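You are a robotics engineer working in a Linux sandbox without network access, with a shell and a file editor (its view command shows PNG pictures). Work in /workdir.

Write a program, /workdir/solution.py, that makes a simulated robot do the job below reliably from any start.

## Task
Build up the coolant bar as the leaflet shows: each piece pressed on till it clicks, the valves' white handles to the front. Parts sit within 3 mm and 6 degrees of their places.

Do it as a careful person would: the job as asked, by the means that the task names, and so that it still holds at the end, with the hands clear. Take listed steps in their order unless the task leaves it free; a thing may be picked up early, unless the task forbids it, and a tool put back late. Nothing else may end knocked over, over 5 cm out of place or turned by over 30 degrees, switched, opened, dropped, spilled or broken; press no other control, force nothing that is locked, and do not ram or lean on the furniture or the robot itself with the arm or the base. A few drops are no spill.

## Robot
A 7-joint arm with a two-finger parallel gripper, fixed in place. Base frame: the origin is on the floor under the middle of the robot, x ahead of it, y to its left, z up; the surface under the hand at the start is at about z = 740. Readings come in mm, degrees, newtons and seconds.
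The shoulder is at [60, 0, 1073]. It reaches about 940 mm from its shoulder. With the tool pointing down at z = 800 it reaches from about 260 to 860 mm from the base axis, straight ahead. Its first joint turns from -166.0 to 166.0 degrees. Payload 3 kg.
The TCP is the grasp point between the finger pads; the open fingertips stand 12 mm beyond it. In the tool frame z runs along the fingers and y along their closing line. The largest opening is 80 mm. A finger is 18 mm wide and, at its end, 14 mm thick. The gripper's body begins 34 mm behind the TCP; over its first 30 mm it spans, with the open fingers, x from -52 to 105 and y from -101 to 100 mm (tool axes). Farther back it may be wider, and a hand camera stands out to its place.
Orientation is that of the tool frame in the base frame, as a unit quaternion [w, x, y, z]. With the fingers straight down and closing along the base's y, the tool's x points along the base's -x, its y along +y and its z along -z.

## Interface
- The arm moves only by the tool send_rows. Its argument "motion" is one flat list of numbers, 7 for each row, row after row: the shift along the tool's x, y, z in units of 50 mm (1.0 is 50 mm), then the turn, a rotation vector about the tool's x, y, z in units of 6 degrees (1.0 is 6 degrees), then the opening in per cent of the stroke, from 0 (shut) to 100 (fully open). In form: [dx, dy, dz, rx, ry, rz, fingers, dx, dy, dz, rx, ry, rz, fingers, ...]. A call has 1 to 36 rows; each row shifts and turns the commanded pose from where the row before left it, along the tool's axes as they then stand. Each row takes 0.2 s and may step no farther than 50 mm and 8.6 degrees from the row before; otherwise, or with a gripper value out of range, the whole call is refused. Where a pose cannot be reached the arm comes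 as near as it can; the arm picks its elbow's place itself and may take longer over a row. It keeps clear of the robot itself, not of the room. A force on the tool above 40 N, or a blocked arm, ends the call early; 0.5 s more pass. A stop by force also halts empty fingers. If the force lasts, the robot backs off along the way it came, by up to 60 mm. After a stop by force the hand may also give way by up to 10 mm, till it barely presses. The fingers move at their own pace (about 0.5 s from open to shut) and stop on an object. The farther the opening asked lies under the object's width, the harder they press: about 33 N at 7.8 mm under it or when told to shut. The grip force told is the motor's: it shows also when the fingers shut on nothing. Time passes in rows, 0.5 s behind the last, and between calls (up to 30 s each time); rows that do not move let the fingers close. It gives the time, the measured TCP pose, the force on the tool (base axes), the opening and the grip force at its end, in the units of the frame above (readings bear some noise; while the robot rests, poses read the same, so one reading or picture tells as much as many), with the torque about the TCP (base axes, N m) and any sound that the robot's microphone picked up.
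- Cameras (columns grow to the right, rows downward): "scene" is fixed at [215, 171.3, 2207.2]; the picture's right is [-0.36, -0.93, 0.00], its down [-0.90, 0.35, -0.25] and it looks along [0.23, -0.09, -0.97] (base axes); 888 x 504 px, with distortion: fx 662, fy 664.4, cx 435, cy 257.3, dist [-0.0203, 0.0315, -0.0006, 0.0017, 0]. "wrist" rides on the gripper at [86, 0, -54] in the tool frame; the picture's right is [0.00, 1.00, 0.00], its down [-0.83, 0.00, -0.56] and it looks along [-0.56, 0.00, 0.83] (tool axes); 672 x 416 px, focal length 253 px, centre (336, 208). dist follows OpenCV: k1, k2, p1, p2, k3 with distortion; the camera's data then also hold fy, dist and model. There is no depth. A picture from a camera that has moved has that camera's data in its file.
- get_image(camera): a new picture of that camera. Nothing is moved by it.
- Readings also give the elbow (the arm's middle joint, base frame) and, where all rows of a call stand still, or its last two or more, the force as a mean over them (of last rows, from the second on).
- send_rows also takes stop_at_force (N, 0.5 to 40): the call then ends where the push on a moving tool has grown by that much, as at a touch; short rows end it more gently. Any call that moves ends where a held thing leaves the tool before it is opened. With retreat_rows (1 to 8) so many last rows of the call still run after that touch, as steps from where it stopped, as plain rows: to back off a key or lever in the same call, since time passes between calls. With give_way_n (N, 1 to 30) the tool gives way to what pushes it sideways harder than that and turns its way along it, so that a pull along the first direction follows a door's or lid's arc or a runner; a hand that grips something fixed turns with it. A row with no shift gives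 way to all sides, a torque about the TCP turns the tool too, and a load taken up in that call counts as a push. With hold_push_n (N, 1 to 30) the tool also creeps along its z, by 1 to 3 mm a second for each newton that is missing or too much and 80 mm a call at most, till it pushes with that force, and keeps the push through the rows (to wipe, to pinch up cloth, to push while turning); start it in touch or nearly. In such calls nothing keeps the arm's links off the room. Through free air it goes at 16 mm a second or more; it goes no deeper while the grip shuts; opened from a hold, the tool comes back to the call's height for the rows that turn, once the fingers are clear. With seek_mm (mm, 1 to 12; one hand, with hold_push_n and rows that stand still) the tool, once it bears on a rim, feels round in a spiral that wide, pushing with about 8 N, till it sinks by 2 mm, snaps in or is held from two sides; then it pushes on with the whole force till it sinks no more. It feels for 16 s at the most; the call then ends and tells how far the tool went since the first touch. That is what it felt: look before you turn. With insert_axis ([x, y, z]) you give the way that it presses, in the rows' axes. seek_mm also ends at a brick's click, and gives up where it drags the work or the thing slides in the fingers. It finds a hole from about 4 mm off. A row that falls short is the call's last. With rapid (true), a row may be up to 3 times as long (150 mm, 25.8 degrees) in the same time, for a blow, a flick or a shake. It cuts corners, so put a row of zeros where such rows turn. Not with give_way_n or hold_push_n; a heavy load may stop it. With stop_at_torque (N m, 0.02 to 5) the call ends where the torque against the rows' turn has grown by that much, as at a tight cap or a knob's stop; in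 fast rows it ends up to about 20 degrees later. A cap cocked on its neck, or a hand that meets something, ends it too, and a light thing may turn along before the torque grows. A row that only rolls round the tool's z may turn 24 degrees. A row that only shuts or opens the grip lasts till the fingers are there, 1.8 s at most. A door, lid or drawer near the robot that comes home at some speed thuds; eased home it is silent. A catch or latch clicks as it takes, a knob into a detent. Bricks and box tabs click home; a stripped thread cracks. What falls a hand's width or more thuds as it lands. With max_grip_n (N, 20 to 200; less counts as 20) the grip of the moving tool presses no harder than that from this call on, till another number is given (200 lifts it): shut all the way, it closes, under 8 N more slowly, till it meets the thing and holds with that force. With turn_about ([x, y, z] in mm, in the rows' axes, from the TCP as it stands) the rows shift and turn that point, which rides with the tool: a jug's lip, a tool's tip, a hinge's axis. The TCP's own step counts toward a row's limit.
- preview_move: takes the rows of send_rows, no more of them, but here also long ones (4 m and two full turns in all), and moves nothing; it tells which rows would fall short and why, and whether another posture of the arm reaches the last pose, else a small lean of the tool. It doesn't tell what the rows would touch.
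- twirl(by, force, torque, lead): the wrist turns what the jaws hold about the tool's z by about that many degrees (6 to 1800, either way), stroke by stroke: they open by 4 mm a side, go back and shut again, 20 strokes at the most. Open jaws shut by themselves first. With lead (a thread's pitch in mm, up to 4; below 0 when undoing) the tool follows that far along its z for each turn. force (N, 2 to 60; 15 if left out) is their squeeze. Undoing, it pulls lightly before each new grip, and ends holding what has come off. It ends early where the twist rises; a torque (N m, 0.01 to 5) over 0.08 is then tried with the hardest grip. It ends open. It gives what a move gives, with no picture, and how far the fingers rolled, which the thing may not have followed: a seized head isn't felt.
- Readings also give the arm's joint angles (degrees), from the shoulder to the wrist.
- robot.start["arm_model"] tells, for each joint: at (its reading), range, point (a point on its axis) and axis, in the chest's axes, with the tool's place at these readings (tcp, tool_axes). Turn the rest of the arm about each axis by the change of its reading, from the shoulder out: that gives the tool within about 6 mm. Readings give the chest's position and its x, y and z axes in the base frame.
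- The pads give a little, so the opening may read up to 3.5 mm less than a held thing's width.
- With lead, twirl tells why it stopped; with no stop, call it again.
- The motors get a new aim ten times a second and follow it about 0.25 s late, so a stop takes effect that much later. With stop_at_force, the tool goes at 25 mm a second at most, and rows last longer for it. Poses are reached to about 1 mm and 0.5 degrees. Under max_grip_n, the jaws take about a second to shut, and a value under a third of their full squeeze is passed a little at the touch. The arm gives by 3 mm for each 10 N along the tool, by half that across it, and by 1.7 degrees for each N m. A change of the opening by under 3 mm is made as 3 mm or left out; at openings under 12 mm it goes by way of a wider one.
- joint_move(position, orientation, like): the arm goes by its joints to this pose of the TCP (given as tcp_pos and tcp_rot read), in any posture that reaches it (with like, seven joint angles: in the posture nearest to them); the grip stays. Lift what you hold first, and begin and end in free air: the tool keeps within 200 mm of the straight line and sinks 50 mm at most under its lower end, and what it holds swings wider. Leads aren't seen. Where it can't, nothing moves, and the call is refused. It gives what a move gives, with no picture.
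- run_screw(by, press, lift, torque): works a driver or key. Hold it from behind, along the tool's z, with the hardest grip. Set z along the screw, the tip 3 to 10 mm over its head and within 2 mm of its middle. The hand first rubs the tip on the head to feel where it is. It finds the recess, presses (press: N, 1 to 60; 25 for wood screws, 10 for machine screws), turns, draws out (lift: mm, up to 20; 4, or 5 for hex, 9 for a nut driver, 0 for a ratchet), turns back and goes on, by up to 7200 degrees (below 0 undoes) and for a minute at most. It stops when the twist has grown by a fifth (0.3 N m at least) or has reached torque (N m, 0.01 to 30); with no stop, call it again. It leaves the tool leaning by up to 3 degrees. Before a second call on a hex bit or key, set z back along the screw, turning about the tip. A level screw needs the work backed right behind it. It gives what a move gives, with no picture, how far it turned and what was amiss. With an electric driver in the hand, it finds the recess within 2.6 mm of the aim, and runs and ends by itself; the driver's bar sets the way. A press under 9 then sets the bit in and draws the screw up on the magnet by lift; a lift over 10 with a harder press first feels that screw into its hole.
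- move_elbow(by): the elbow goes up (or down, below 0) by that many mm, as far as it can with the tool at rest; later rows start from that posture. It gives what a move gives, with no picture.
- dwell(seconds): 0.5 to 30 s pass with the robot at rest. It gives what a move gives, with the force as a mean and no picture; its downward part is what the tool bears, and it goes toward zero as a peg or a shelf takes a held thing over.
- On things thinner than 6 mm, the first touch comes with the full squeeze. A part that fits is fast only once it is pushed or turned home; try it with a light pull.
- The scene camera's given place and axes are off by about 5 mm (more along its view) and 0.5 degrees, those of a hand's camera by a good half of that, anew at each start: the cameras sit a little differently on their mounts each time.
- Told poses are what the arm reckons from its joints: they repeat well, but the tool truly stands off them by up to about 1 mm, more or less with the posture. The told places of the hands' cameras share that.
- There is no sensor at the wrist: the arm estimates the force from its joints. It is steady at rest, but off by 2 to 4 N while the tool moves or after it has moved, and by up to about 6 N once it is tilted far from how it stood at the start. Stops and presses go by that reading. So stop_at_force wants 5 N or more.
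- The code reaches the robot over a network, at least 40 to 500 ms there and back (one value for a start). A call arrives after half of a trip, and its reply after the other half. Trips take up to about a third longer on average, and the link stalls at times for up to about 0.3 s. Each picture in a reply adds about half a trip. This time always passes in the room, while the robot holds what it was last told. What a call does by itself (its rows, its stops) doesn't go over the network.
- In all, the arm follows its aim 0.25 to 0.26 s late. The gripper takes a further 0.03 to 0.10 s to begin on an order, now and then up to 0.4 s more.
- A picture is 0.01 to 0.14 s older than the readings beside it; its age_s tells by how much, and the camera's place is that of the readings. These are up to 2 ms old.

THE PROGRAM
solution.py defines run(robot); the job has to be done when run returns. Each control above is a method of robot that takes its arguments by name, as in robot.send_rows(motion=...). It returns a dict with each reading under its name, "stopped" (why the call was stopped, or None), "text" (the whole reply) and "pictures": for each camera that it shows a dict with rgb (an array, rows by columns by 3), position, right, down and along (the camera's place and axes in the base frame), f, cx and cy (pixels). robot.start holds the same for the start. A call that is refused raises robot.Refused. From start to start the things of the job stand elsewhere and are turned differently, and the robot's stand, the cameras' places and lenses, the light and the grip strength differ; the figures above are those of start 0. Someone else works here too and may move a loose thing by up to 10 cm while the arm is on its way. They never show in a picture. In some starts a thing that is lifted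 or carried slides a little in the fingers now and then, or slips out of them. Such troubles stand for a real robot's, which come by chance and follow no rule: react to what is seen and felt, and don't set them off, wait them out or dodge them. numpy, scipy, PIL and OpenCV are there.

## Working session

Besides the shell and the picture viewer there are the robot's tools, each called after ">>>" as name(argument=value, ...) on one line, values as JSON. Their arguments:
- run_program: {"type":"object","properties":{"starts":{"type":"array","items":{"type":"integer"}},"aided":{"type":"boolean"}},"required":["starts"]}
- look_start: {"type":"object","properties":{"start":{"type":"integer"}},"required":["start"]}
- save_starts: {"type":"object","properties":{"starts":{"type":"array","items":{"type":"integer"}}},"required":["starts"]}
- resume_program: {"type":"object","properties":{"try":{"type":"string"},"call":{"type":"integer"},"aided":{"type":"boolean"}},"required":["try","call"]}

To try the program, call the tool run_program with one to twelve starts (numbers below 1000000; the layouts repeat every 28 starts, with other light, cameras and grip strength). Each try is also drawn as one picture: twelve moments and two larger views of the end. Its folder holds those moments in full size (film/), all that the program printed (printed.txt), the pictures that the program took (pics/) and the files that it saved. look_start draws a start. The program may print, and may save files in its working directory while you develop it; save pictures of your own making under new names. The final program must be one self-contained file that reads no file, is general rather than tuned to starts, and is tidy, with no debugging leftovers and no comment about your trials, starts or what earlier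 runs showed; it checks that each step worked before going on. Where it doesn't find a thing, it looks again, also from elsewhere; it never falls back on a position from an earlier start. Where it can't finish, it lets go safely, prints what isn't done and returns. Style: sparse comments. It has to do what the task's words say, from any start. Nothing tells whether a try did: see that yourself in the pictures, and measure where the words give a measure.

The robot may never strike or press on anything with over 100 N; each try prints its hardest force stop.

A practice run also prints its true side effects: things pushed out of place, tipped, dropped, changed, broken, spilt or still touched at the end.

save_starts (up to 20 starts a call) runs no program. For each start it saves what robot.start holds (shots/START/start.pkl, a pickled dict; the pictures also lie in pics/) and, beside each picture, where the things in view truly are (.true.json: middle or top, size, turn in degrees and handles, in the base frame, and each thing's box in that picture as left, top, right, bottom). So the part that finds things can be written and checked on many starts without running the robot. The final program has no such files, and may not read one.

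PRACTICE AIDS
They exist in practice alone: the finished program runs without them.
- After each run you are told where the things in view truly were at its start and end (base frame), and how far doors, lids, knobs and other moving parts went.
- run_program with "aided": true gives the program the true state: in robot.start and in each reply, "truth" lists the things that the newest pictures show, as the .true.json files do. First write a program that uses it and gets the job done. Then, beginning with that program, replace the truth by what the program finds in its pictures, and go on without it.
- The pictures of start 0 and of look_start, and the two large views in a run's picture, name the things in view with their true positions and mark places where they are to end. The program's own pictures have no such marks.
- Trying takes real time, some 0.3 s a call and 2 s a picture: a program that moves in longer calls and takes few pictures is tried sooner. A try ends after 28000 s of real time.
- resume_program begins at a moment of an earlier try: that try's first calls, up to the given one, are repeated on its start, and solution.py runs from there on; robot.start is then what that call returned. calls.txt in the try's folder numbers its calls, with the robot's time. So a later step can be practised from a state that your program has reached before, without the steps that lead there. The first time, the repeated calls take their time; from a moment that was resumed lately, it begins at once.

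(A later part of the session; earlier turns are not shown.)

```bash
cd /workdir && ls && cat mk.sh && wc -l src/* && cat dev/lg.sh && dev/lg.sh 019 14 | grep -E 'trim|fit_stack' | head -60
```

```text
__pycache__
dev
mk.sh
pics
runs
shots
solution.py
src
start0
v
#!/bin/bash
cd /workdir; cat src/[a-y]_*.py > solution.py
[ "$1" = final ] || cat dev/hook.py >> solution.py
python3 -m py_compile solution.py && python3 -c "exec(open('solution.py').read())" && wc -l solution.py
   235 src/a_base.py
   118 src/b_shapes.py
   233 src/c_vision.py
   388 src/d_scene.py
   389 src/e_plan.py
   108 src/f_arm.py
   596 src/g_job.py
  2067 total
#!/bin/bash
# lg.sh run start [-v]
f=/workdir/runs/$1_start$2/log.txt
grep -v '^  *File\|^    [a-z~^ ]*[~^]\|Traceback\|^    [a-z]\|^$' $f | if [ "$3" = -v ]; then cat; else grep -v 'send_rows stopped None \[\]'; fi | sed 's/  */ /g; s/\[ /[/g; s/ \]/]/g; s/; the commanded pose is now the measured one//'
 216 c102 fit_stack -> v19 n1 sh[88] shift[0.1 -0. -0.4] cap top[0.3 0.2] lean[1.4 0.8] r-0.0 m0.5 err [0.1 -0.6 -0.7] tilt 1.6/0
 218 c104 fit_stack -> v20 n1 sh[84] shift[0.4 0.1 -0.5] cap top[0.2 0.2] lean[1. 0.9] r-0.0 m0.4 err [0.1 -0.6 -0.7] tilt 1.4/0
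 220 c106 fit_stack -> v21 n1 sh[84] shift[0.2 -0. -0.4] cap top[0. 0.4] lean[0.2 1.8] r0.0 m0.5 err [0.1 -0.5 -0.6] tilt 1.8/0
 240 c119 fit_stack -> v23 n2 sh[96] shift[-0.1 -0.2 0.1] 
 240 c119 fit_stack -> v23 n2 sh[96] shift[-0.1 -0.2 0.1] 
 240 c119 fit_stack -> v23 n2 sh[96] shift[-0.1 -0.2 0.1] cap top[-0. 0.1] lean[-0.2 0.5] r0.1 m0.2 err [-0. -0.5 -0.6] tilt 0.6/0
 295 c156 fit_stack -> v28 n1 sh[83] shift[0.2 -0.1 -0.] red top[0.4 0.7] lean[0.5 0.9] yaw-7 r0.1 m2.1 err [0.2 -0.4 0.1] tilt 1.0/1 yaw -2
 297 c158 fit_stack -> v29 n1 sh[77] shift[0.2 0.1 -0.1] red top[0.2 0.3] lean[0.2 0.3] yaw0 r0.1 m0.2 err [-0.4 -0.2 -0.] tilt 0.4/0 yaw -2
 315 c169 fit_stack -> v31 n2 sh[92] shift[-0.2 -0.2 -0.1] 
 315 c169 fit_stack -> v31 n2 sh[92] shift[-0.2 -0.2 -0.1] 
 315 c169 fit_stack -> v31 n2 sh[92] shift[-0.2 -0.2 -0.1] red top[-0. -0.1] lean[-0. -0.1] yaw2 r0.0 m0.5 err [-0.5 -0.4 -0.2] tilt 0.1/0 yaw -0
 372 c208 fit_stack -> v36 n1 sh[0] shift[0. 0. 0.] gre top[-0. 0.] lean[-0. 0.] yaw-45 r-0.0 m13.2 err [0.1 -0.5 -1.2] tilt 0.0/1 yaw 0
 391 c219 fit_stack -> v38 n2 sh[92] shift[-0.3 0. 0.5] 
 391 c219 fit_stack -> v38 n2 sh[92] shift[-0.3 0. 0.6] 
 391 c219 fit_stack -> v38 n2 sh[92] shift[-0.3 0. 0.5] gre top[-0.1 1.] lean[-0.1 1.3] yaw-45 r-0.1 m13.3 err [0.4 -0.1 -1.2] tilt 1.3/1 yaw -0
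 391 c219 trim green valve
 413 c231 fit_stack -> v40 n1 sh[87] shift[0. 0.2 -0.1] gre top[0. -0.3] lean[0.1 -0.3] yaw2 r0.2 m0.6 err [0.5 -0.4 -1.1] tilt 0.3/0 yaw 2
 415 c233 fit_stack -> v41 n1 sh[90] shift[-0.1 0.3 -0.] gre top[-0. -0.2] lean[-0. -0.2] yaw0 r0.2 m0.1 err [0.3 -0.2 -1.] tilt 0.2/0 yaw 1
 433 c244 fit_stack -> v43 n2 sh[93] shift[-0.4 0.1 0.2] 
 433 c244 fit_stack -> v43 n2 sh[92] shift[-0.4 0.1 0.3] 
 433 c244 fit_stack -> v43 n2 sh[92] shift[-0.4 0.1 0.3] gre top[-0. 0.] lean[-0.1 0.] yaw-1 r0.2 m0.4 err [0.2 0.1 -1.] tilt 0.1/0 yaw -0
 491 c284 fit_stack -> v48 n1 sh[83] shift[-0. 0.7 -0.1] yel top[0.1 0.] lean[0.1 0.1] yaw3 r0.1 m1.0 err [-0.2 -0.4 -0.1] tilt 0.1/0 yaw 2
 493 c286 fit_stack -> v49 n1 sh[83] shift[-0. 0.3 -0.] yel top[0.1 0.1] lean[0.1 0.1] yaw0 r0.2 m0.1 err [0.4 -0.1 -1.] tilt 0.1/0 yaw 1
 512 c298 fit_stack -> v51 n2 sh[90] shift[-0.5 0.1 0.3] 
 512 c298 fit_stack -> v51 n2 sh[91] shift[-0.5 0. 0.4] 
 512 c298 fit_stack -> v51 n2 sh[92] shift[-0.6 -0. 0.5] yel top[-0.2 -0.2] lean[-0.2 -0.2] yaw-1 r0.5 m0.4 err [0.1 0.1 -0.7] tilt 0.3/0 yaw 1
 748 c419 fit_stack -> v72 n1 sh[35 84] shift[-0.6 -0.3 -0.2] gre top[-0.6 -0.4] lean[-0.8 -0.5] yaw-1 r0.0 m0.5 err [-0.1 -0.9 -1.2] tilt 0.9/2 yaw -0 | sho top[-2.2 0.6] lean[-2.1 1.3] r-0.1 m1.6 err [-1. -0.4 -0.4] tilt 2.5/2
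 750 c421 fit_stack -> v73 n1 sh[39 81] shift[-0.6 -0.6 -0.2] gre top[1.1 -1.1] lean[1.5 -1.4] yaw-1 r-0.0 m0.7 err [-0.7 -0.7 -1.4] tilt 2.0/1 yaw -0 | sho top[0.9 -0.6] lean[-0.4 0.7] r-0.2 m0.7 err [-0.9 -0.8 -1.5] tilt 0.8/0
 752 c423 fit_stack -> v74 n1 sh[39 75] shift[-0.5 -0.6 -0.3] gre top[0.9 -1.1] lean[1.2 -1.5] yaw-1 r-0.0 m0.7 err [0.1 -0.7 -1.4] tilt 1.9/0 yaw -0 | sho top[0.5 -0.4] lean[-0.6 1.] r-0.2 m0.4 err [-0.1 -0.5 -1.5] tilt 1.2/0
 775 c437 fit_stack -> v76 n2 sh[87 97] shift[-0.3 0. 0.3] 
 775 c437 fit_stack -> v76 n2 sh[87 97] shift[-0.3 0. 0.3] 
 775 c437 fit_stack -> v76 n2 sh[87 97] shift[-0.3 0. 0.4] gre top[-0.3 0.4] lean[-0.4 0.5] yaw-2 r0.5 m0.6 err [0.2 0.3 -0.6] tilt 0.6/1 yaw -1 | sho top[-0.4 0.9] lean[-0.1 0.6] r-0.2 m0.7 err [0.1 0.1 -1.] tilt 0.7/1
 834 c476 fit_stack -> v81 n1 sh[79 82] shift[-0.2 0.2 -0.] yel top[0.2 0.1] lean[0.2 0.2] yaw-1 r0.4 m0.4 err [0.3 0.1 0.2] tilt 0.3/0 yaw 1 | med top[0.3 0.1] lean[0.1 0.] r-0.2 m0.2 err [0.2 -0.5 -0.6] tilt 0.1/0
 853 c487 fit_stack -> v83 n2 sh[84 92] shift[-0. 0.3 -0.2] 
 853 c487 fit_stack -> v83 n2 sh[87 92] shift[-0.1 0.3 -0.1] 
 853 c487 fit_stack -> v83 n2 sh[87 93] shift[-0. 0.3 -0.1] yel top[-0.2 -0.1] lean[-0.3 -0.2] yaw-1 r0.5 m0.4 err [0.1 0.1 0.3] tilt 0.3/0 yaw 1 | med top[-0.2 -0.1] lean[0. 0.] r-0.4 m0.2 err [-0.3 -0.4 -0.7] tilt 0.0/0
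 918 c525 fit_stack -> v88 n1 sh[32 92] shift[0.2 -0. -0.] red top[-0. -1.] lean[-0. -1.3] yaw2 r0.1 m0.6 err [-0.8 -0.7 -0.3] tilt 1.3/1 yaw -0 | lon top[-0.3 -0.9] lean[-0.1 0.1] r0.1 m0.7 err [0.2 -0.2 -0.1] tilt 0.2/1
 919 c527 fit_stack -> v89 n1 sh[28 92] shift[0.2 -0.1 0.] red top[0.1 -1.] lean[0.1 -1.3] yaw2 r0.1 m0.6 err [-0.8 -0.8 -0.3] tilt 1.3/1 yaw -0 | lon top[-0.2 -0.6] lean[-0.1 0.2] r0.1 m0.5 err [0.3 -0.2 -0.2] tilt 0.2/1
 921 c529 fit_stack -> v90 n1 sh[24 92] shift[0.4 -0.1 0.3] red top[0.2 -1.] lean[0.3 -1.3] yaw2 r0.1 m0.6 err [-0.7 -0.8 -0.3] tilt 1.3/0 yaw -0 | lon top[0.4 0.2] lean[0.1 0.5] r0.0 m0.3 err [-0.1 -0.2 -0.2] tilt 0.5/0
 944 c542 fit_stack -> v92 n2 sh[86 92] shift[0.2 0. -0.2] 
 944 c542 fit_stack -> v92 n2 sh[86 92] shift[0.2 0. -0.2] 
 944 c542 fit_stack -> v92 n2 sh[88 92] shift[0.2 0. -0.2] red top[0.1 -0.1] lean[0.2 -0.1] yaw2 r0.3 m0.6 err [-0.4 -0.5 0.1] tilt 0.2/0 yaw -0 | lon top[0.3 -0.4] lean[0.1 -0.1] r-0.4 m0.4 err [-0.1 0. -0.4] tilt 0.2/0
 1001 c581 fit_stack -> v97 n1 sh[75 68 8] shift[-0.3 0. 0.] gre top[0. 0.1] lean[0. 0.1] yaw-2 r0.4 m0.5 err [0.2 0.1 0.2] tilt 0.1/0 yaw -1 | sho top[-0.2 -0.5] lean[-0.3 -0.7] r-0.3 m0.2 err [-0.3 -0.6 -0.2] tilt 0.8/0 | fan top[-0.4 -1.] lean[-0.3 -0.8] yaw180 r-0.0 m0.5 err [-1.8 -0.8 0.4] tilt 0.9/5 yaw 2
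 1022 c595 fit_stack -> v99 n2 sh[81 91 86] shift[0.1 0.2 0.5] 
 1022 c595 fit_stack -> v99 n2 sh[82 93 85] shift[0.1 0.2 0.4] 
 1022 c595 fit_stack -> v99 n2 sh[75 93 86] shift[0.1 0.2 0.4] gre top[-0.1 -0.1] lean[-0.2 -0.1] yaw-2 r0.0 m0.6 err [0.1 0.2 -0.2] tilt 0.2/0 yaw -1 | sho top[-0.1 -0.1] lean[0.1 -0.] r-0.5 m0.1 err [-0.2 -0.5 -0.8] tilt 0.1/0 | fan top[0.7 2.9] lean[1.2 4.9] yaw178 r0.1 m1.6 err [0.2 0.3 -0.2] tilt 5.1/5 yaw 0
 1022 c595 trim fan
 1045 c607 fit_stack -> v101 n1 sh[84 85 83] shift[-0.2 0.1 -0.3] gre top[-0.6 -0.7] lean[-0.7 -0.9] yaw-2 r0.1 m0.7 err [-0.3 0.1 -0.3] tilt 1.2/1 yaw -1 | sho top[-1.6 -1.6] lean[-1.4 -1.2] r-0.2 m0.9 err [-0.7 0.4 -0.4] tilt 1.8/1 | fan top[0.8 -0.8] lean[4.1 1.2] yaw-178 r-0.2 m1.4 err [-0.2 -0.1 -1.] tilt 4.3/0 yaw 2
 1047 c609 fit_stack -> v102 n1 sh[92 91 82] shift[-0.3 0.4 -0.2] gre top[-0.3 0.3] lean[-0.4 0.4] yaw-2 r0.1 m0.7 err [-0.9 0.3 -1.1] tilt 0.5/1 yaw -1 | sho top[-0.6 0.6] lean[-0.3 0.4] r-0.1 m0.4 err [-1.1 0.1 -0.3] tilt 0.5/1 | fan top[-0.1 1.1] lean[0.9 0.9] yaw178 r-0.1 m0.8 err [0.3 0.3 -0.9] tilt 1.2/4 yaw -0
 1049 c611 fit_stack -> v103 n1 sh[94 94 84] shift[0.1 0.2 -0.5] gre top[-0.1 -0.2] lean[-0.1 -0.3] yaw-2 r0.1 m0.6 err [-1. 0.1 -0.1] tilt 0.3/1 yaw -1 | sho top[-0.3 -0.3] lean[-0.3 -0.1] r-0.2 m0.2 err [-1.4 0.4 -0.4] tilt 0.3/1 | fan top[-0.1 -0.3] lean[0.3 0.1] yaw178 r-0.1 m0.5 err [0.6 0.4 -0.9] tilt 0.3/5 yaw -2
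 1068 c623 fit_stack -> v105 n2 sh[77 92 88] shift[-0. 0.2 0.1] 
 1068 c623 fit_stack -> v105 n2 sh[79 94 88] shift[-0. 0.2 0.] 
 1068 c623 fit_stack -> v105 n2 sh[78 94 88] shift[-0. 0.2 -0.] gre top[0.9 0.2] lean[1.2 0.2] yaw-1 r-0.1 m0.4 err [-0.3 -0.3 -1.2] tilt 1.2/1 yaw -1 | sho top[1.8 0.1] lean[1.2 -0.] r-0.3 m0.8 err [0. -0.4 -0.6] tilt 1.2/1 | fan top[-1.1 -1.] lean[-4.9 -1.9] yaw-178 r0.3 m1.6 err [-0.2 -0.1 -0.9] tilt 5.3/5 yaw -0
 1068 c623 trim fan
 1088 c635 fit_stack -> v107 n1 sh[0 28 73] shift[0. 0.4 0.8] gre top[0. 0.] lean[0.1 0.] yaw-1 r-0.1 m0.3 err [-0.7 -0. -1.3] tilt 0.1/0 yaw -1 | sho top[-0.7 0.4] lean[-1. 0.5] r-0.1 m0.3 err [-0.2 -0.1 -0.4] tilt 1.1/0 | fan top[1. 1.4] lean[3. 1.8] yaw-174 r-0.1 m2.1 err [0.7 0. -1.] tilt 3.4/1 yaw 6
 1090 c637 fit_stack -> v108 n1 sh[93 89 87] shift[-0. 0.3 0.1] gre top[-0.1 -0.4] lean[-0.1 -0.5] yaw-1 r-0.0 m0.3 err [0.1 -0.1 -0.3] tilt 0.5/1 yaw 1 | sho top[1. -0.6] lean[1.4 -0.3] r-0.1 m0.4 err [-0.1 -0.2 -1.4] tilt 1.4/1 | fan top[-2.4 0.4] lean[-5.5 1.7] yaw-177 r-0.1 m1.9 err [0.3 1. -1.1] tilt 5.8/4 yaw 9
 1092 c639 fit_stack -> v109 n1 sh[85 84 89] shift[-0. 0.2 -0.4] gre top[-0.1 -0.3] lean[-0.1 -0.3] yaw-1 r0.0 m0.3 err [0.2 -0.1 -1.2] tilt 0.4/0 yaw 1 | sho top[1.1 -0.5] lean[1.6 -0.3] r-0.1 m0.5 err [0.1 -0.2 -1.4] tilt 1.7/0 | fan top[-0.6 -0.8] lean[-2.9 -0.5] yaw177 r-0.1 m1.3 err [-0.3 0.9 -1.] tilt 2.9/4 yaw 6
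 1112 c651 fit_stack -> v111 n2 sh[88 90 88] shift[-0.3 0.2 -0.1] 
 1112 c651 fit_stack -> v111 n2 sh[89 90 87] shift[-0.3 0.2 -0.] 
 1112 c651 fit_stack -> v111 n2 sh[88 94 86] shift[-0.3 0.2 -0.] gre top[-0.5 0.2] lean[-0.6 0.3] yaw-2 r0.3 m0.7 err [0.1 0.4 -0.9] tilt 0.7/1 yaw -1 | sho top[-0.7 0.4] lean[-0.3 0.3] r-0.9 m0.4 err [-0.3 0.1 -1.8] tilt 0.4/1 | fan top[2.4 -1.] lean[5.2 -2.4] yaw174 r0.7 m2.4 err [0.3 -0.4 -0.6] tilt 5.7/6 yaw 0
```

```bash
cd /workdir && cat src/g_job.py
```

```text
# ---------------------------------------------------------------- the job

STACKS = {BLACK: ["cap"], RED: ["red valve", "long pipe", "jet"], GREEN: ["green valve", "short pipe", "fan"],
          YELLOW: ["yellow valve", "medium pipe", "rose"]}
STEPS = [["cap"], ["red valve", "green valve", "yellow valve"], ["short pipe", "medium pipe", "long pipe"],
         ["fan", "rose", "jet"]]
PORT_OF = {name: port for port, stack in STACKS.items() for name in stack}

# Camera stations: mm ahead of the robot and left of the bar's middle, height, bearing and pitch.
OVERVIEW = [(430, -35, 1130, 0, 56), (430, 295, 1130, 15, 56), (720, 305, 1170, 190, 90), (720, -35, 1170, 180, 90),
            (720, -375, 1170, 170, 90), (430, -365, 1130, -15, 56)]
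OUTSKIRTS = [(500, -600, 1130, -40, 70), (330, -250, 1130, -20, 85), (330, 0, 1130, 0, 85), (330, 250, 1130, 20, 85),
             (500, 550, 1130, 40, 70), (650, 150, 1130, 30, 56), (650, -200, 1130, -30, 56)]


@dataclass
class Load:
    name: str
    grip: np.ndarray
    width: float
    opening: float


class Job:
    def __init__(self, robot):
        self.robot, self.arm, self.lens, self.load = robot, Arm(robot), None, None
        self.bearing = bench_heading(robot.start["pictures"]["scene"])
        self.scene = Scene(self.bearing)
        self.things, self.mounted = self.scene.things, self.scene.mounted
        self.planner = Planner(self.scene, self.arm)
        self.shunned = {name: [] for name in PARTS}
        self.shifts, self.judged = dict.fromkeys(PARTS, 0), dict.fromkeys(PARTS, np.zeros(3))
        self.unchecked, self.reviewed = [], False

    # ---- where things belong

    def place(self, name):
        stack = STACKS[PORT_OF[name]]
        rise = sum(PARTS[below].length - SEAT - 6.6 for below in stack[:stack.index(name)])
        return self.things["bar"].T @ pose(p=(PORTS[PORT_OF[name]], 0, PORT_HEIGHT + rise))

    def goals(self, name):
        period = {"valve": 360, "fan": 180}.get(kind(name), 15)
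        return [(1.5 * (yaw % period > 0), self.place(name) @ pose(turn(EZ, yaw))) for yaw in range(0, 360, 15)]

    def stack(self, port):
        return [name for name in STACKS[port] if name in self.mounted]

    def ball(self, name):
        """Where the ball is that a part sits on, or is next to go on."""
        names = self.stack(PORT_OF[name])
        for below in names[:STACKS[PORT_OF[name]].index(name)][-1:]:
            return apply(self.things[below].T, (PARTS[below].length - 6.6) * EZ)
        return apply(self.things["bar"].T, (PORTS[PORT_OF[name]], 0, PORT_HEIGHT + SEAT))

    def rise(self, name):
        return apply(self.things[name].T, SEAT * EZ)[2] - self.ball(name)[2]

    def righted(self, name, keep_spin=False):
        """The pose that a mounted part should have, at the height of the ball below it."""
        T, place = self.things[name].T, self.place(name)
        R = swing(T[:3, 2], EZ) @ T[:3, :3]
        if keyed(name) and not keep_spin:
            flipped = name == "fan" and R[:, 0] @ place[:3, 0] < 0
            R = place[:3, :3] @ turn(EZ, 180 * flipped)
        return pose(R, np.r_[place[:2, 3], self.ball(name)[2] - SEAT])

    def unseated(self, name):
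        """How far a mounted part stands too high on its ball, as a share of what is let pass."""
        return self.rise(name) / (1.5 if name == self.stack(PORT_OF[name])[-1] else 3.5)

    def misfit(self, name):
        """How far a mounted part is off its place, as a share of what is let pass."""
        T, right, shape = self.things[name].T, self.righted(name), PARTS[name]
        awaits = kind(name) in ("valve", "pipe") and name == self.stack(PORT_OF[name])[-1]
        point = EZ * (shape.length - 6.6) if awaits else shape.middle
        offset = np.linalg.norm(apply(T - right, point)[:2])
        return max(offset / (1.4 if awaits else 1.7), apart(T, right)[1] / 3.4, self.unseated(name))

    # ---- moving and looking

    def travel(self, q):
        """Goes to a posture by its joints; where the robot refuses that, by a higher way or in a straight line."""
        balls, bodies = hand(self.arm.width), self.scene.others()
        if self.load:
            balls = np.r_[balls, carried(inverse(self.load.grip), hull(PARTS[self.load.name]))]
        for leeway in range(4):
            try:
                return self.arm.travel(self.planner.route(self.arm.q, q, balls, bodies, leeway))
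            except Refusal:
                pass
        self.planner.refused.append(q)
        path = line(self.arm.T, tool_pose(q), 8, 4)
        track = follow(self.arm.q, path)
        if track is None or min(self.planner.room(carried(path, balls), bodies).min(),
                                self.planner.arm_room(track, bodies).min()) < 10:
            raise Trouble("the robot found no way to a pose")
        self.arm.move(path[-1])

    def view(self):
        picture = self.robot.get_image(camera="wrist")["pictures"]["wrist"]
        self.lens = self.lens or Lens(picture["rgb"])
        return View(picture, self.arm.width, self.lens)

    def look(self, choices):
        """A picture from the first of these tool poses that is within easy reach, in a list; or none."""
        bodies = self.scene.others()
        for limit in (3, 14):
            for T in choices:
                if self.planner.room(carried(T[None], hand(80)), bodies, 20)[0] > 15:
                    found = self.planner.posture(T, [], bodies)
                    if found and found[0] < limit:
                        self.travel(found[1])
                        return [self.view()]
        return []

    def tour(self, stations):
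        bar, views = self.things["bar"].T, []
        for ahead, left, height, bearing, pitch in stations:
            spot = bar[:3, 1] * ahead + bar[:3, 0] * (bar[:3, 0] @ bar[:3, 3] - left)
            views += self.look([camera_at(spot * scale + height * EZ, heading(bar[:3, 1]) + bearing, pitch)
                                for scale in (1, 0.92, 0.84)])
        return views

    def find_bar(self):
        for aside in (0, 30, -30, 60, -60, 100, -100, 140, -140):
            bearing = self.bearing + aside
            views = self.look([camera_at(level(bearing) * 430 + 1130 * EZ, bearing, 56)])
            if views and self.scene.find_bar(views):
                self.scene.centre_on(heading(self.things["bar"].middle))
                return
        raise Trouble("the bar was not found")

    def calibrate(self, views):
        joints = [free(body) if name in PARTS else flat(body, 0.4) for name, body in self.things.items()]
        adjust(views, joints, self.scene.others(), (6, 4, 3, 2, 2), wobble=0.4, calibrate=True)
        for view in views:
            view.mask_hand()

    def first_survey(self):
        self.find_bar()
        views = self.tour(OVERVIEW)
        self.scene.find_bar(views)
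        self.scene.find_boards(views)
        self.calibrate(views)
        self.scene.find_all(views)
        top, back = apply(self.things["bar"].T, PORT_HEIGHT * EZ), heading(self.things["bar"].T[:3, 1])
        for bearing, pitch in ((-75, 56), (0, 30), (75, 56), (180, 80)):
            views += self.look([vantage(top, back + bearing + aside, pitch, distance)
                                for distance in (190, 240, 300) for aside in (0, 15, -15)])
        self.calibrate(views)
        self.survey(views)

    def survey(self, views=None):
        """Finds all loose things anew."""
        self.arm.grip(80)
        views = views or self.tour(OVERVIEW)
        if self.scene.find_all(views):
            self.scene.find_all(views + self.tour(OUTSKIRTS))

    # ---- the stacks on the bar

    def fit_stack(self, port, views, lift=0.3, spinning=tuple(PARTS)):
        """Fits a stack as a chain of ball joints, with the pictures tied to the bar. Returns each part's share."""
        names = self.stack(port)
        bodies = [self.things[name] for name in names]
        joints = [([self.things["bar"]], pose(), np.zeros(6))]
        for i, (name, body) in enumerate(zip(names, bodies)):
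            joints.append((bodies[i:], pose(p=apply(body.T, SEAT * EZ)), np.array([0.03, 0.03, lift, 5, 5, 0])))
            if keyed(name) and name in spinning:
                joints.append(([body], body.T, np.array([0, 0, 0, 0, 0, 10])))
        return adjust(views, joints, self.scene.others(), (7, 5, 3, 2, 2), wobble=1.0)[1:]

    def rechain(self, port, views=(), perched=None):
        """Seats each part of a stack on the ball below it; with views, at the tilt that they show."""
        for name in self.stack(port):
            body, ball = self.things[name], self.ball(name) + PERCH * EZ * (name == perched)
            body.T = shifted(body.T, ball - apply(body.T, SEAT * EZ))
            if views:
                leans = corners(np.arange(-40, 41, 2.5), np.arange(-40, 41, 2.5), (0,))
                R = turn(leans + 1e-6 * EX, np.linalg.norm(leans, axis=1)) @ swing(body.T[:3, 2], EZ) @ body.T[:3, :3]
                poses = pose(R, ball - SEAT * R[:, :, 2])
                body.T = poses[filling(name, poses, views).argmax()]

    def best_fit(self, port, views, perched=None):
        """Fits a stack from several first guesses. Returns the parts' shares and poses."""
        names, fits = self.stack(port), []
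        self.rechain(port, perched=perched)
        for tries in range(4):
            if tries == 2:
                if max(min(shares) for shares, _ in fits) > 0.65:
                    break
                self.rechain(port, views, perched)
            for name in filter(keyed, names if tries else ()):
                spin(self.things[name], views)
            fits.append((self.fit_stack(port, views, 1 if perched else 0.3), [self.things[name].T for name in names]))
        return max(fits, key=lambda fit: sum(fit[0]))

    def inspect(self, port):
        """Measures a stack from two sides. Parts that are not on it no longer count as mounted."""
        names = self.stack(port)
        top = apply(self.place(names[-1]), PARTS[names[-1]].length * EZ)
        span, back = top[2] - BENCH - 40, heading(self.things["bar"].T[:3, 1])
        self.arm.grip(80)
        views = []
        for side in np.array([1, -1]) * (np.sign(self.arm.T[:3, 0] @ self.things["bar"].T[:3, 0]) or 1):
            views += self.look([vantage(top - span * 0.4 * EZ, back + side * bearing, pitch, 125 + 0.45 * span + extra)
                                for extra in (0, 40, 90) for pitch in (36, 48) for bearing in (42, 28, 56)])
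        if not views:
            raise Trouble("a stack could not be looked at")
        shares, poses = self.best_fit(port, views)
        for name in [name for name, share in zip(names, shares) if share < 0.6][:1]:
            other = self.best_fit(port, views, perched=name)
            shares, poses = other if sum(other[0]) > sum(shares) + 0.15 else (shares, poses)
        for name, T in zip(names, poses):
            self.things[name].T = T
        for i, share in enumerate(self.fit_stack(port, views, lift=1.5)):
            if share < 0.35:
                self.mounted -= set(names[i:])
                raise Trouble(f"the {names[i]} is not on its ball")

    def straighten(self, name, keep_spin):
        """Steers the gripped part of a stack to its place, by sight."""
        body, port = self.things[name], PORT_OF[name]
        spinning = [name] if angle(self.arm.T[:3, 2], -EZ) < 50 else []
        for _ in range(3):
            view = self.view()
            if self.fit_stack(port, [view], spinning=spinning)[self.stack(port).index(name)] < 0.45:
                break
            right = self.righted(name, keep_spin)
            ends = np.outer((SEAT, body.shape.length), EZ)
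            if np.linalg.norm(apply(right - body.T, ends)[:, :2], axis=1).max() < 0.6 and apart(right, body.T)[1] < 1.2:
                break
            self.steer(name, right, view.shift)

    def steer(self, name, T, shift):
        """Moves the gripped part of a stack to a pose. One that is not clicked home is lifted and pressed on anew."""
        arm, body, names = self.arm, self.things[name], self.stack(PORT_OF[name])
        goal = shifted(T @ inverse(body.T) @ shifted(arm.T, shift), -shift)
        arm.move(shifted(goal, self.rise(name) * EZ), 3)
        if not arm.clicked:
            arm.move(shifted(goal, (PERCH + 1) * EZ), 3)
            arm.press(goal)
        body.T = T
        for below in (self.things[other] for other in names[:names.index(name)][-1:]):
            foot = apply(below.T, SEAT * EZ)
            below.T = turned(below.T, swing(below.T[:3, 2], apply(T, SEAT * EZ) - foot), foot)
        self.rechain(PORT_OF[name])

    def trim(self, name):
        """Grips a mounted part again and sets it right. Returns whether it could be reached."""
        right, body = self.righted(name), self.things[name]
        plan = self.planner.plan(name, nudge=right @ inverse(body.T), shun=self.shunned[name])
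        if plan is None:
            return False
        self.shunned[name].append(plan.start.T)
        self.arm.grip(plan.opening)
        self.travel(plan.start.back)
        self.arm.move(backed(plan.start.T, NEAR))
        shift = self.anchor(self.view(), PORT_OF[name])
        self.close_on(name, plan, shift)
        self.arm.clicked = self.unseated(name) < 1
        self.steer(name, right, shift)
        self.straighten(name, False)
        self.let_go(plan.opening)
        return True

    def true_up(self, port):
        for tries in range(7 * bool(self.stack(port))):
            self.inspect(port)
            askew = [name for name in self.stack(port) if self.misfit(name) > (1 if tries < 3 else 1.25)]
            if tries == 6 or not any(self.trim(name) for name in askew):
                return

    def anchor(self, view, port):
        """How far the hand truly is off its told place, judged by the bar and a stack on it."""
        bodies = [self.things[name] for name in ["bar"] + self.stack(port)]
        others = self.scene.others()
        if self.load:
            others.append(Body(PARTS[self.load.name], view.tool @ inverse(self.load.grip)))
        adjust([view], [(bodies, pose(), np.zeros(6))], others, (6, 4, 3, 2), wobble=0.7)
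        return view.shift

    # ---- taking and putting

    def reach(self, T, name):
        self.arm.settle(backed(T, 24))
        for _ in range(3):
            self.arm.move(T, 5, stop_at_force=10)
            if apart(self.arm.T, T)[0] < (3 if self.arm.stopped else 1.6):
                return
            if self.arm.stopped:
                raise Trouble(f"the fingers met something on their way to the {name}")

    def close_on(self, name, plan, shift=np.zeros(3)):
        arm = self.arm
        arm.grip(plan.opening)
        self.reach(shifted(plan.start.T, -shift), name)
        arm.grip(0)
        if abs(arm.width - plan.width + 0.5) > 2.8:
            self.let_go(plan.opening)
            raise Trouble(f"the grip missed the {name}")

    def let_go(self, opening):
        self.arm.grip(opening)
        self.load = None
        self.arm.move(backed(self.arm.T, 25), 8)
        self.arm.toward(backed(self.arm.T, FAR - 25))

    def watch(self, name, plan):
        """Two pictures on the way in, to check a loose part and its neighbours."""
        self.arm.grip(plan.opening)
        self.travel(plan.start.back)
        views, middle = [], self.things[name].middle
        for distance in (FAR, NEAR):
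            if views:
                self.arm.move(backed(plan.start.T, distance))
            views.append(self.view())
            if self.scene.disturbed(views[-1], middle):
                raise Trouble("something has been moved")
        self.scene.find_close(name, views)
        if name not in self.things:
            raise Trouble(f"the {name} is not where it was")

    def take(self, name, plan, goals):
        """Picks a part up. Returns False if, seen from close by, it can't be taken to these goals."""
        for _ in range(3):
            self.watch(name, plan)
            earlier, plan = plan, self.planner.plan(name, goals, like=plan.start.T, shun=self.shunned[name])
            shift, rot = apart(plan.start.T, earlier.start.T) if plan else (np.inf, np.inf)
            if shift < 16 and rot < 20:
                break
            self.arm.move(backed(earlier.start.T, FAR))
            if plan is None:
                return False
        else:
            raise Trouble(f"the {name} could not be made out")
        self.shunned[name].append(plan.start.T)
        self.arm.move(backed(plan.start.T, NEAR))
        self.close_on(name, plan)
        self.load = Load(name, plan.grip, plan.width, plan.opening)
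        del self.things[name]
        self.arm.move(shifted(self.arm.T, LIFT * EZ), 10)
        return True

    def in_hand(self, view):
        """Where the tool is in the held part's frame."""
        load, tool = self.load, view.tool
        if self.arm.width < load.width - 7:
            raise Trouble(f"the {load.name} has slipped out")
        held, pads = tool @ inverse(load.grip), backed(tool, -4)
        gripped = apply(inverse(held), pads[:3, 3])

        def merit(poses):
            slides = np.linalg.norm(apply(poses, gripped) - pads[:3, 3], axis=1)
            return filling(load.name, poses, [view]) - slides / 60 - angle(poses[:, :3, 2], held[:3, 2]) / 400

        def fit(T):
            body = Body(Shape([piece for piece in PARTS[load.name].pieces if piece[0] != WHITE]), T)
            joint = [body], pads, np.array([1, 0.3, 1, 0.3, 2, 0.3])
            share = adjust([view], [joint], self.scene.others(), (10, 7, 5, 3, 2, 2))[0]
            return share, share + merit(body.T[None])[0], body.T

        share, score, T = fit(held)
        fits = [(score + 0.15, T if share > 0.3 else held)]
        for tilt in range(-60, 61, 15) if share < 0.6 else ():
            slides = corners(np.arange(-12, 13, 2), np.arange(-10, 13, 2), (tilt - 5, tilt, tilt + 5))
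            poses = pads @ pose(turn(EY, slides[:, 2]), slides[:, [0, 0, 1]] * (1, 0, 1)) @ inverse(pads) @ held
            share, score, T = fit(poses[merit(poses).argmax()])
            fits += [(score, T)] * int(share > 0.45)
        T = max(fits, key=lambda found: found[0])[1]
        if np.linalg.norm(gripped) < 20 and apart(T, held)[1] < 9:
            T = shifted(held, apply(T, SEAT * EZ) - apply(held, SEAT * EZ))
        return inverse(T) @ tool

    def holds_fast(self, view):
        """Measures the part in the hand anew, and tells whether it still sits about as it did."""
        before, self.load.grip = self.load.grip, self.in_hand(view)
        shift, rot = apart(self.load.grip, before)
        return shift < 3.5 and rot < 5

    def carry(self, goals):
        """Brings the held part over one of these goals, and returns that."""
        load = self.load
        for _ in range(3):
            stance = self.planner.landing(load.name, load.grip, load.width, load.opening, goals)
            if stance is None:
                break
            self.travel(stance.up)
            goal = stance.T @ inverse(load.grip)
            if self.holds_fast(self.view()):
                return goal
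        raise Trouble(f"the {load.name} can't be set down as it is held")

    def mount(self):
        """Presses the held part onto its ball."""
        arm, load, name = self.arm, self.load, self.load.name
        port = PORT_OF[name]
        for _ in range(3):
            home = self.carry(self.goals(name))
            home = pose(home[:3, :3], self.ball(name) - SEAT * EZ)
            arm.move(shifted(home @ load.grip, 24 * EZ), 12)
            view = self.view()
            if self.holds_fast(view):
                break
            arm.move(shifted(arm.T, (LIFT - 24) * EZ), 12)
        else:
            raise Trouble(f"the {name} keeps sliding in the fingers")
        T = shifted(home @ load.grip, -self.anchor(view, port))
        self.unchecked.append(port)
        depth = level(heading(T[:3, 3] - view.eye))  # the one way in which the picture can't place the part
        for offset in (0, 2.6, -2.6):
            arm.move(shifted(arm.T, max(T[2, 3] + 14 - arm.T[2, 3], 0) * EZ), 6)
            arm.settle(shifted(T, 14 * EZ + offset * depth), 6)
            if arm.press(shifted(T, offset * depth)):
                break
        else:
            raise Trouble(f"the {name} did not click")
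        self.things[name] = Body(PARTS[name], home)
        self.mounted.add(name)
        self.load, self.shunned[name] = None, []
        self.straighten(name, apart(home, self.righted(name))[1] > 10)
        self.let_go(load.opening)

    def park(self):
        """Puts the held part down on a free stretch of the bench."""
        arm, load = self.arm, self.load
        goal = self.carry(self.planner.parking(load.name, load.grip))
        arm.move(shifted(goal @ load.grip, 12 * EZ), 10)
        arm.move(goal @ load.grip, 3, stop_at_force=7)
        self.things[load.name] = Body(PARTS[load.name], self.scene.rested(load.name, arm.T @ inverse(load.grip)))
        self.shunned[load.name] = []
        self.let_go(load.opening)

    def relocate(self, name):
        """Lifts a part to a free stretch of the bench. Returns whether there was a way to try."""
        goals = self.planner.parking(name)
        plan = self.planner.plan(name, goals, shun=self.shunned[name])
        if plan and self.take(name, plan, goals):
            self.park()
        return plan is not None

    def push(self, name, on_top=False):
        """Slides a part out of a corner, from behind or by its top. Returns whether there was a way to try."""
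        arm, plan = self.arm, self.planner.shove(name, on_top)
        if plan:
            self.watch(name, plan)
            arm.move(backed(plan.start.T, FAR))
            plan = self.planner.shove(name, on_top)
        if plan is None:
            return False
        arm.grip(plan.opening)
        self.travel(plan.start.back)
        self.reach(plan.start.T, name)
        if not on_top or arm.touch():
            stroke = (plan.end.T - plan.start.T)[:3, 3] * (1, 1, 0)
            arm.send(line(arm.aim, shifted(arm.aim, stroke), 4), stop_at_force=15 if on_top else 9)
            arm.move(shifted(arm.T, 6 * EZ if on_top else -2 * unit(stroke)), 3)
        self.let_go(plan.opening)
        self.survey()
        return True

    def stroke(self, name):
        return self.push(name, on_top=True)

    def loosen(self, names):
        """Makes one of these parts easier to take: by lifting it, by sliding it, or by clearing a neighbour away."""
        loose = [name for name in PARTS if name in self.things and name not in self.mounted]
        beside = [other for other in loose for name in names if other not in names
                  and self.things[other].distance(self.things[name].middle[None])[0] < 70]
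        for way, choice in ((self.relocate, names), (self.push, names), (self.relocate, beside), (self.stroke, names)):
            for name in choice:
                if self.shifts[name] < 16 and way(name):
                    self.shifts[name] += 1
                    return True
        return False

    # ---- the order of work

    def outlook(self, name):
        """A planner for the bench as it will be when this part's turn comes."""
        scene, order = copy.copy(self.scene), list(itertools.chain(*STEPS))
        scene.things = {**self.things, **{n: Body(PARTS[n], self.place(n)) for n in order[:order.index(name)]}}
        return Planner(scene, self.arm)

    def clear_ahead(self, name):
        """Moves a part now if the stacks would later stand in the way of taking it."""
        later = self.outlook(name)
        plan = later.plan(name, self.goals(name))
        if self.shifts[name] < 12 and (plan is None or plan.cost > 14 and self.shifts[name] < 2):
            self.shifts[name] += 1
            if self.relocate(name) or not (plan or later.plan(name, later.parking(name))) and self.loosen([name]):
                return
        self.judged[name] = self.things[name].middle

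    def advance(self, names):
        """Mounts one of these parts, or makes one of them easier to take."""
        for name in names:
            plan = self.planner.plan(name, self.goals(name), shun=self.shunned[name])
            if plan:
                if self.take(name, plan, self.goals(name)):
                    self.mount()
                else:
                    self.loosen([name])
                return
        if not self.loosen(names):
            raise Trouble(f"the {names[0]} can't be reached")

    def search_place(self, name):
        """Looks for a part that is nowhere on the bench on its own ball."""
        self.things[name] = Body(PARTS[name], self.place(name))
        self.mounted.add(name)
        self.unchecked.append(PORT_OF[name])

    def proceed(self):
        """Does the next thing that is to be done. Returns False if there is none."""
        waiting = [[name for name in step if name not in self.mounted] for step in STEPS]
        loose = list(itertools.chain(*waiting))
        unjudged = [name for name in loose if name in self.things
                    and np.linalg.norm(self.things[name].middle - self.judged[name]) > 8]
        if "bar" not in self.things:
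            self.first_survey()
        elif self.unchecked:
            self.true_up(self.unchecked[0])
            del self.unchecked[0]
        elif unjudged:
            self.clear_ahead(unjudged[0])
        elif loose:
            due = next(step for step in waiting if step)
            found = [name for name in due if name in self.things]
            if found:
                self.advance(found)
            else:
                self.search_place(due[0])
        elif not self.reviewed:
            self.unchecked, self.reviewed = list(STACKS), True
        else:
            return False
        return True

    def withdraw(self):
        """Gets the hand out into free air by the clearest way, and empties it."""
        arm, load, bodies = self.arm, self.load, self.scene.others()
        if load and arm.width > load.width - 7:
            arm.move(shifted(arm.T, 30 * EZ), 6, stop_at_force=25)
            self.park()
            return
        self.load = None
        if arm.opening == 0 and arm.width > 3:
            arm.grip(min(arm.width + 9, 80))
        balls, back = hand(arm.width), -arm.T[:3, 2]
        if self.planner.room(carried(arm.T[None], hand(80)), bodies, 30)[0] < 25:
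            paths = [line(arm.T, shifted(arm.T, 70 * unit(way)), 7) for way in (back, EZ, back + EZ, back + 0.3 * EZ)]
            rooms = [self.planner.room(carried(path, balls), bodies, 15).sum() - 100 * (follow(arm.q, path) is None)
                     for path in paths]
            arm.toward(paths[int(np.argmax(rooms))][-1], 6, stop_at_force=20)

    def recover(self):
        self.withdraw()
        if "bar" in self.things:
            self.survey()

    def build(self):
        troubles, most, shaken = 0, 0, False
        while troubles < 14:
            try:
                if shaken:
                    self.recover()
                    shaken = False
                elif not self.proceed():
                    break
            except Trouble as trouble:
                print(f"Trying again: {trouble}.")
                troubles, shaken = troubles + 1, True
            if not self.unchecked and len(self.mounted) > most:
                troubles, most = 0, len(self.mounted)
        self.finish()

    def finish(self):
        """Leaves the hand empty and clear, and tells what isn't done."""
        try:
            self.withdraw()
            if "bar" in self.things:
                self.tour(OVERVIEW[:1])
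        except Trouble as trouble:
            print(f"The hand could not be drawn back: {trouble}.")
        faults = [f"the {name} is not on" for name in PARTS if name not in self.mounted]
        faults += [f"the {name} sits askew" for name in self.mounted if self.misfit(name) > 1.6]
        faults += [f"the {STACKS[port][0]}'s stack is unchecked" for port in self.unchecked]
        print("Not done: " + ", ".join(faults) + "." if faults else "The coolant bar is built.")


def run(robot):
    Job(robot).build()
```

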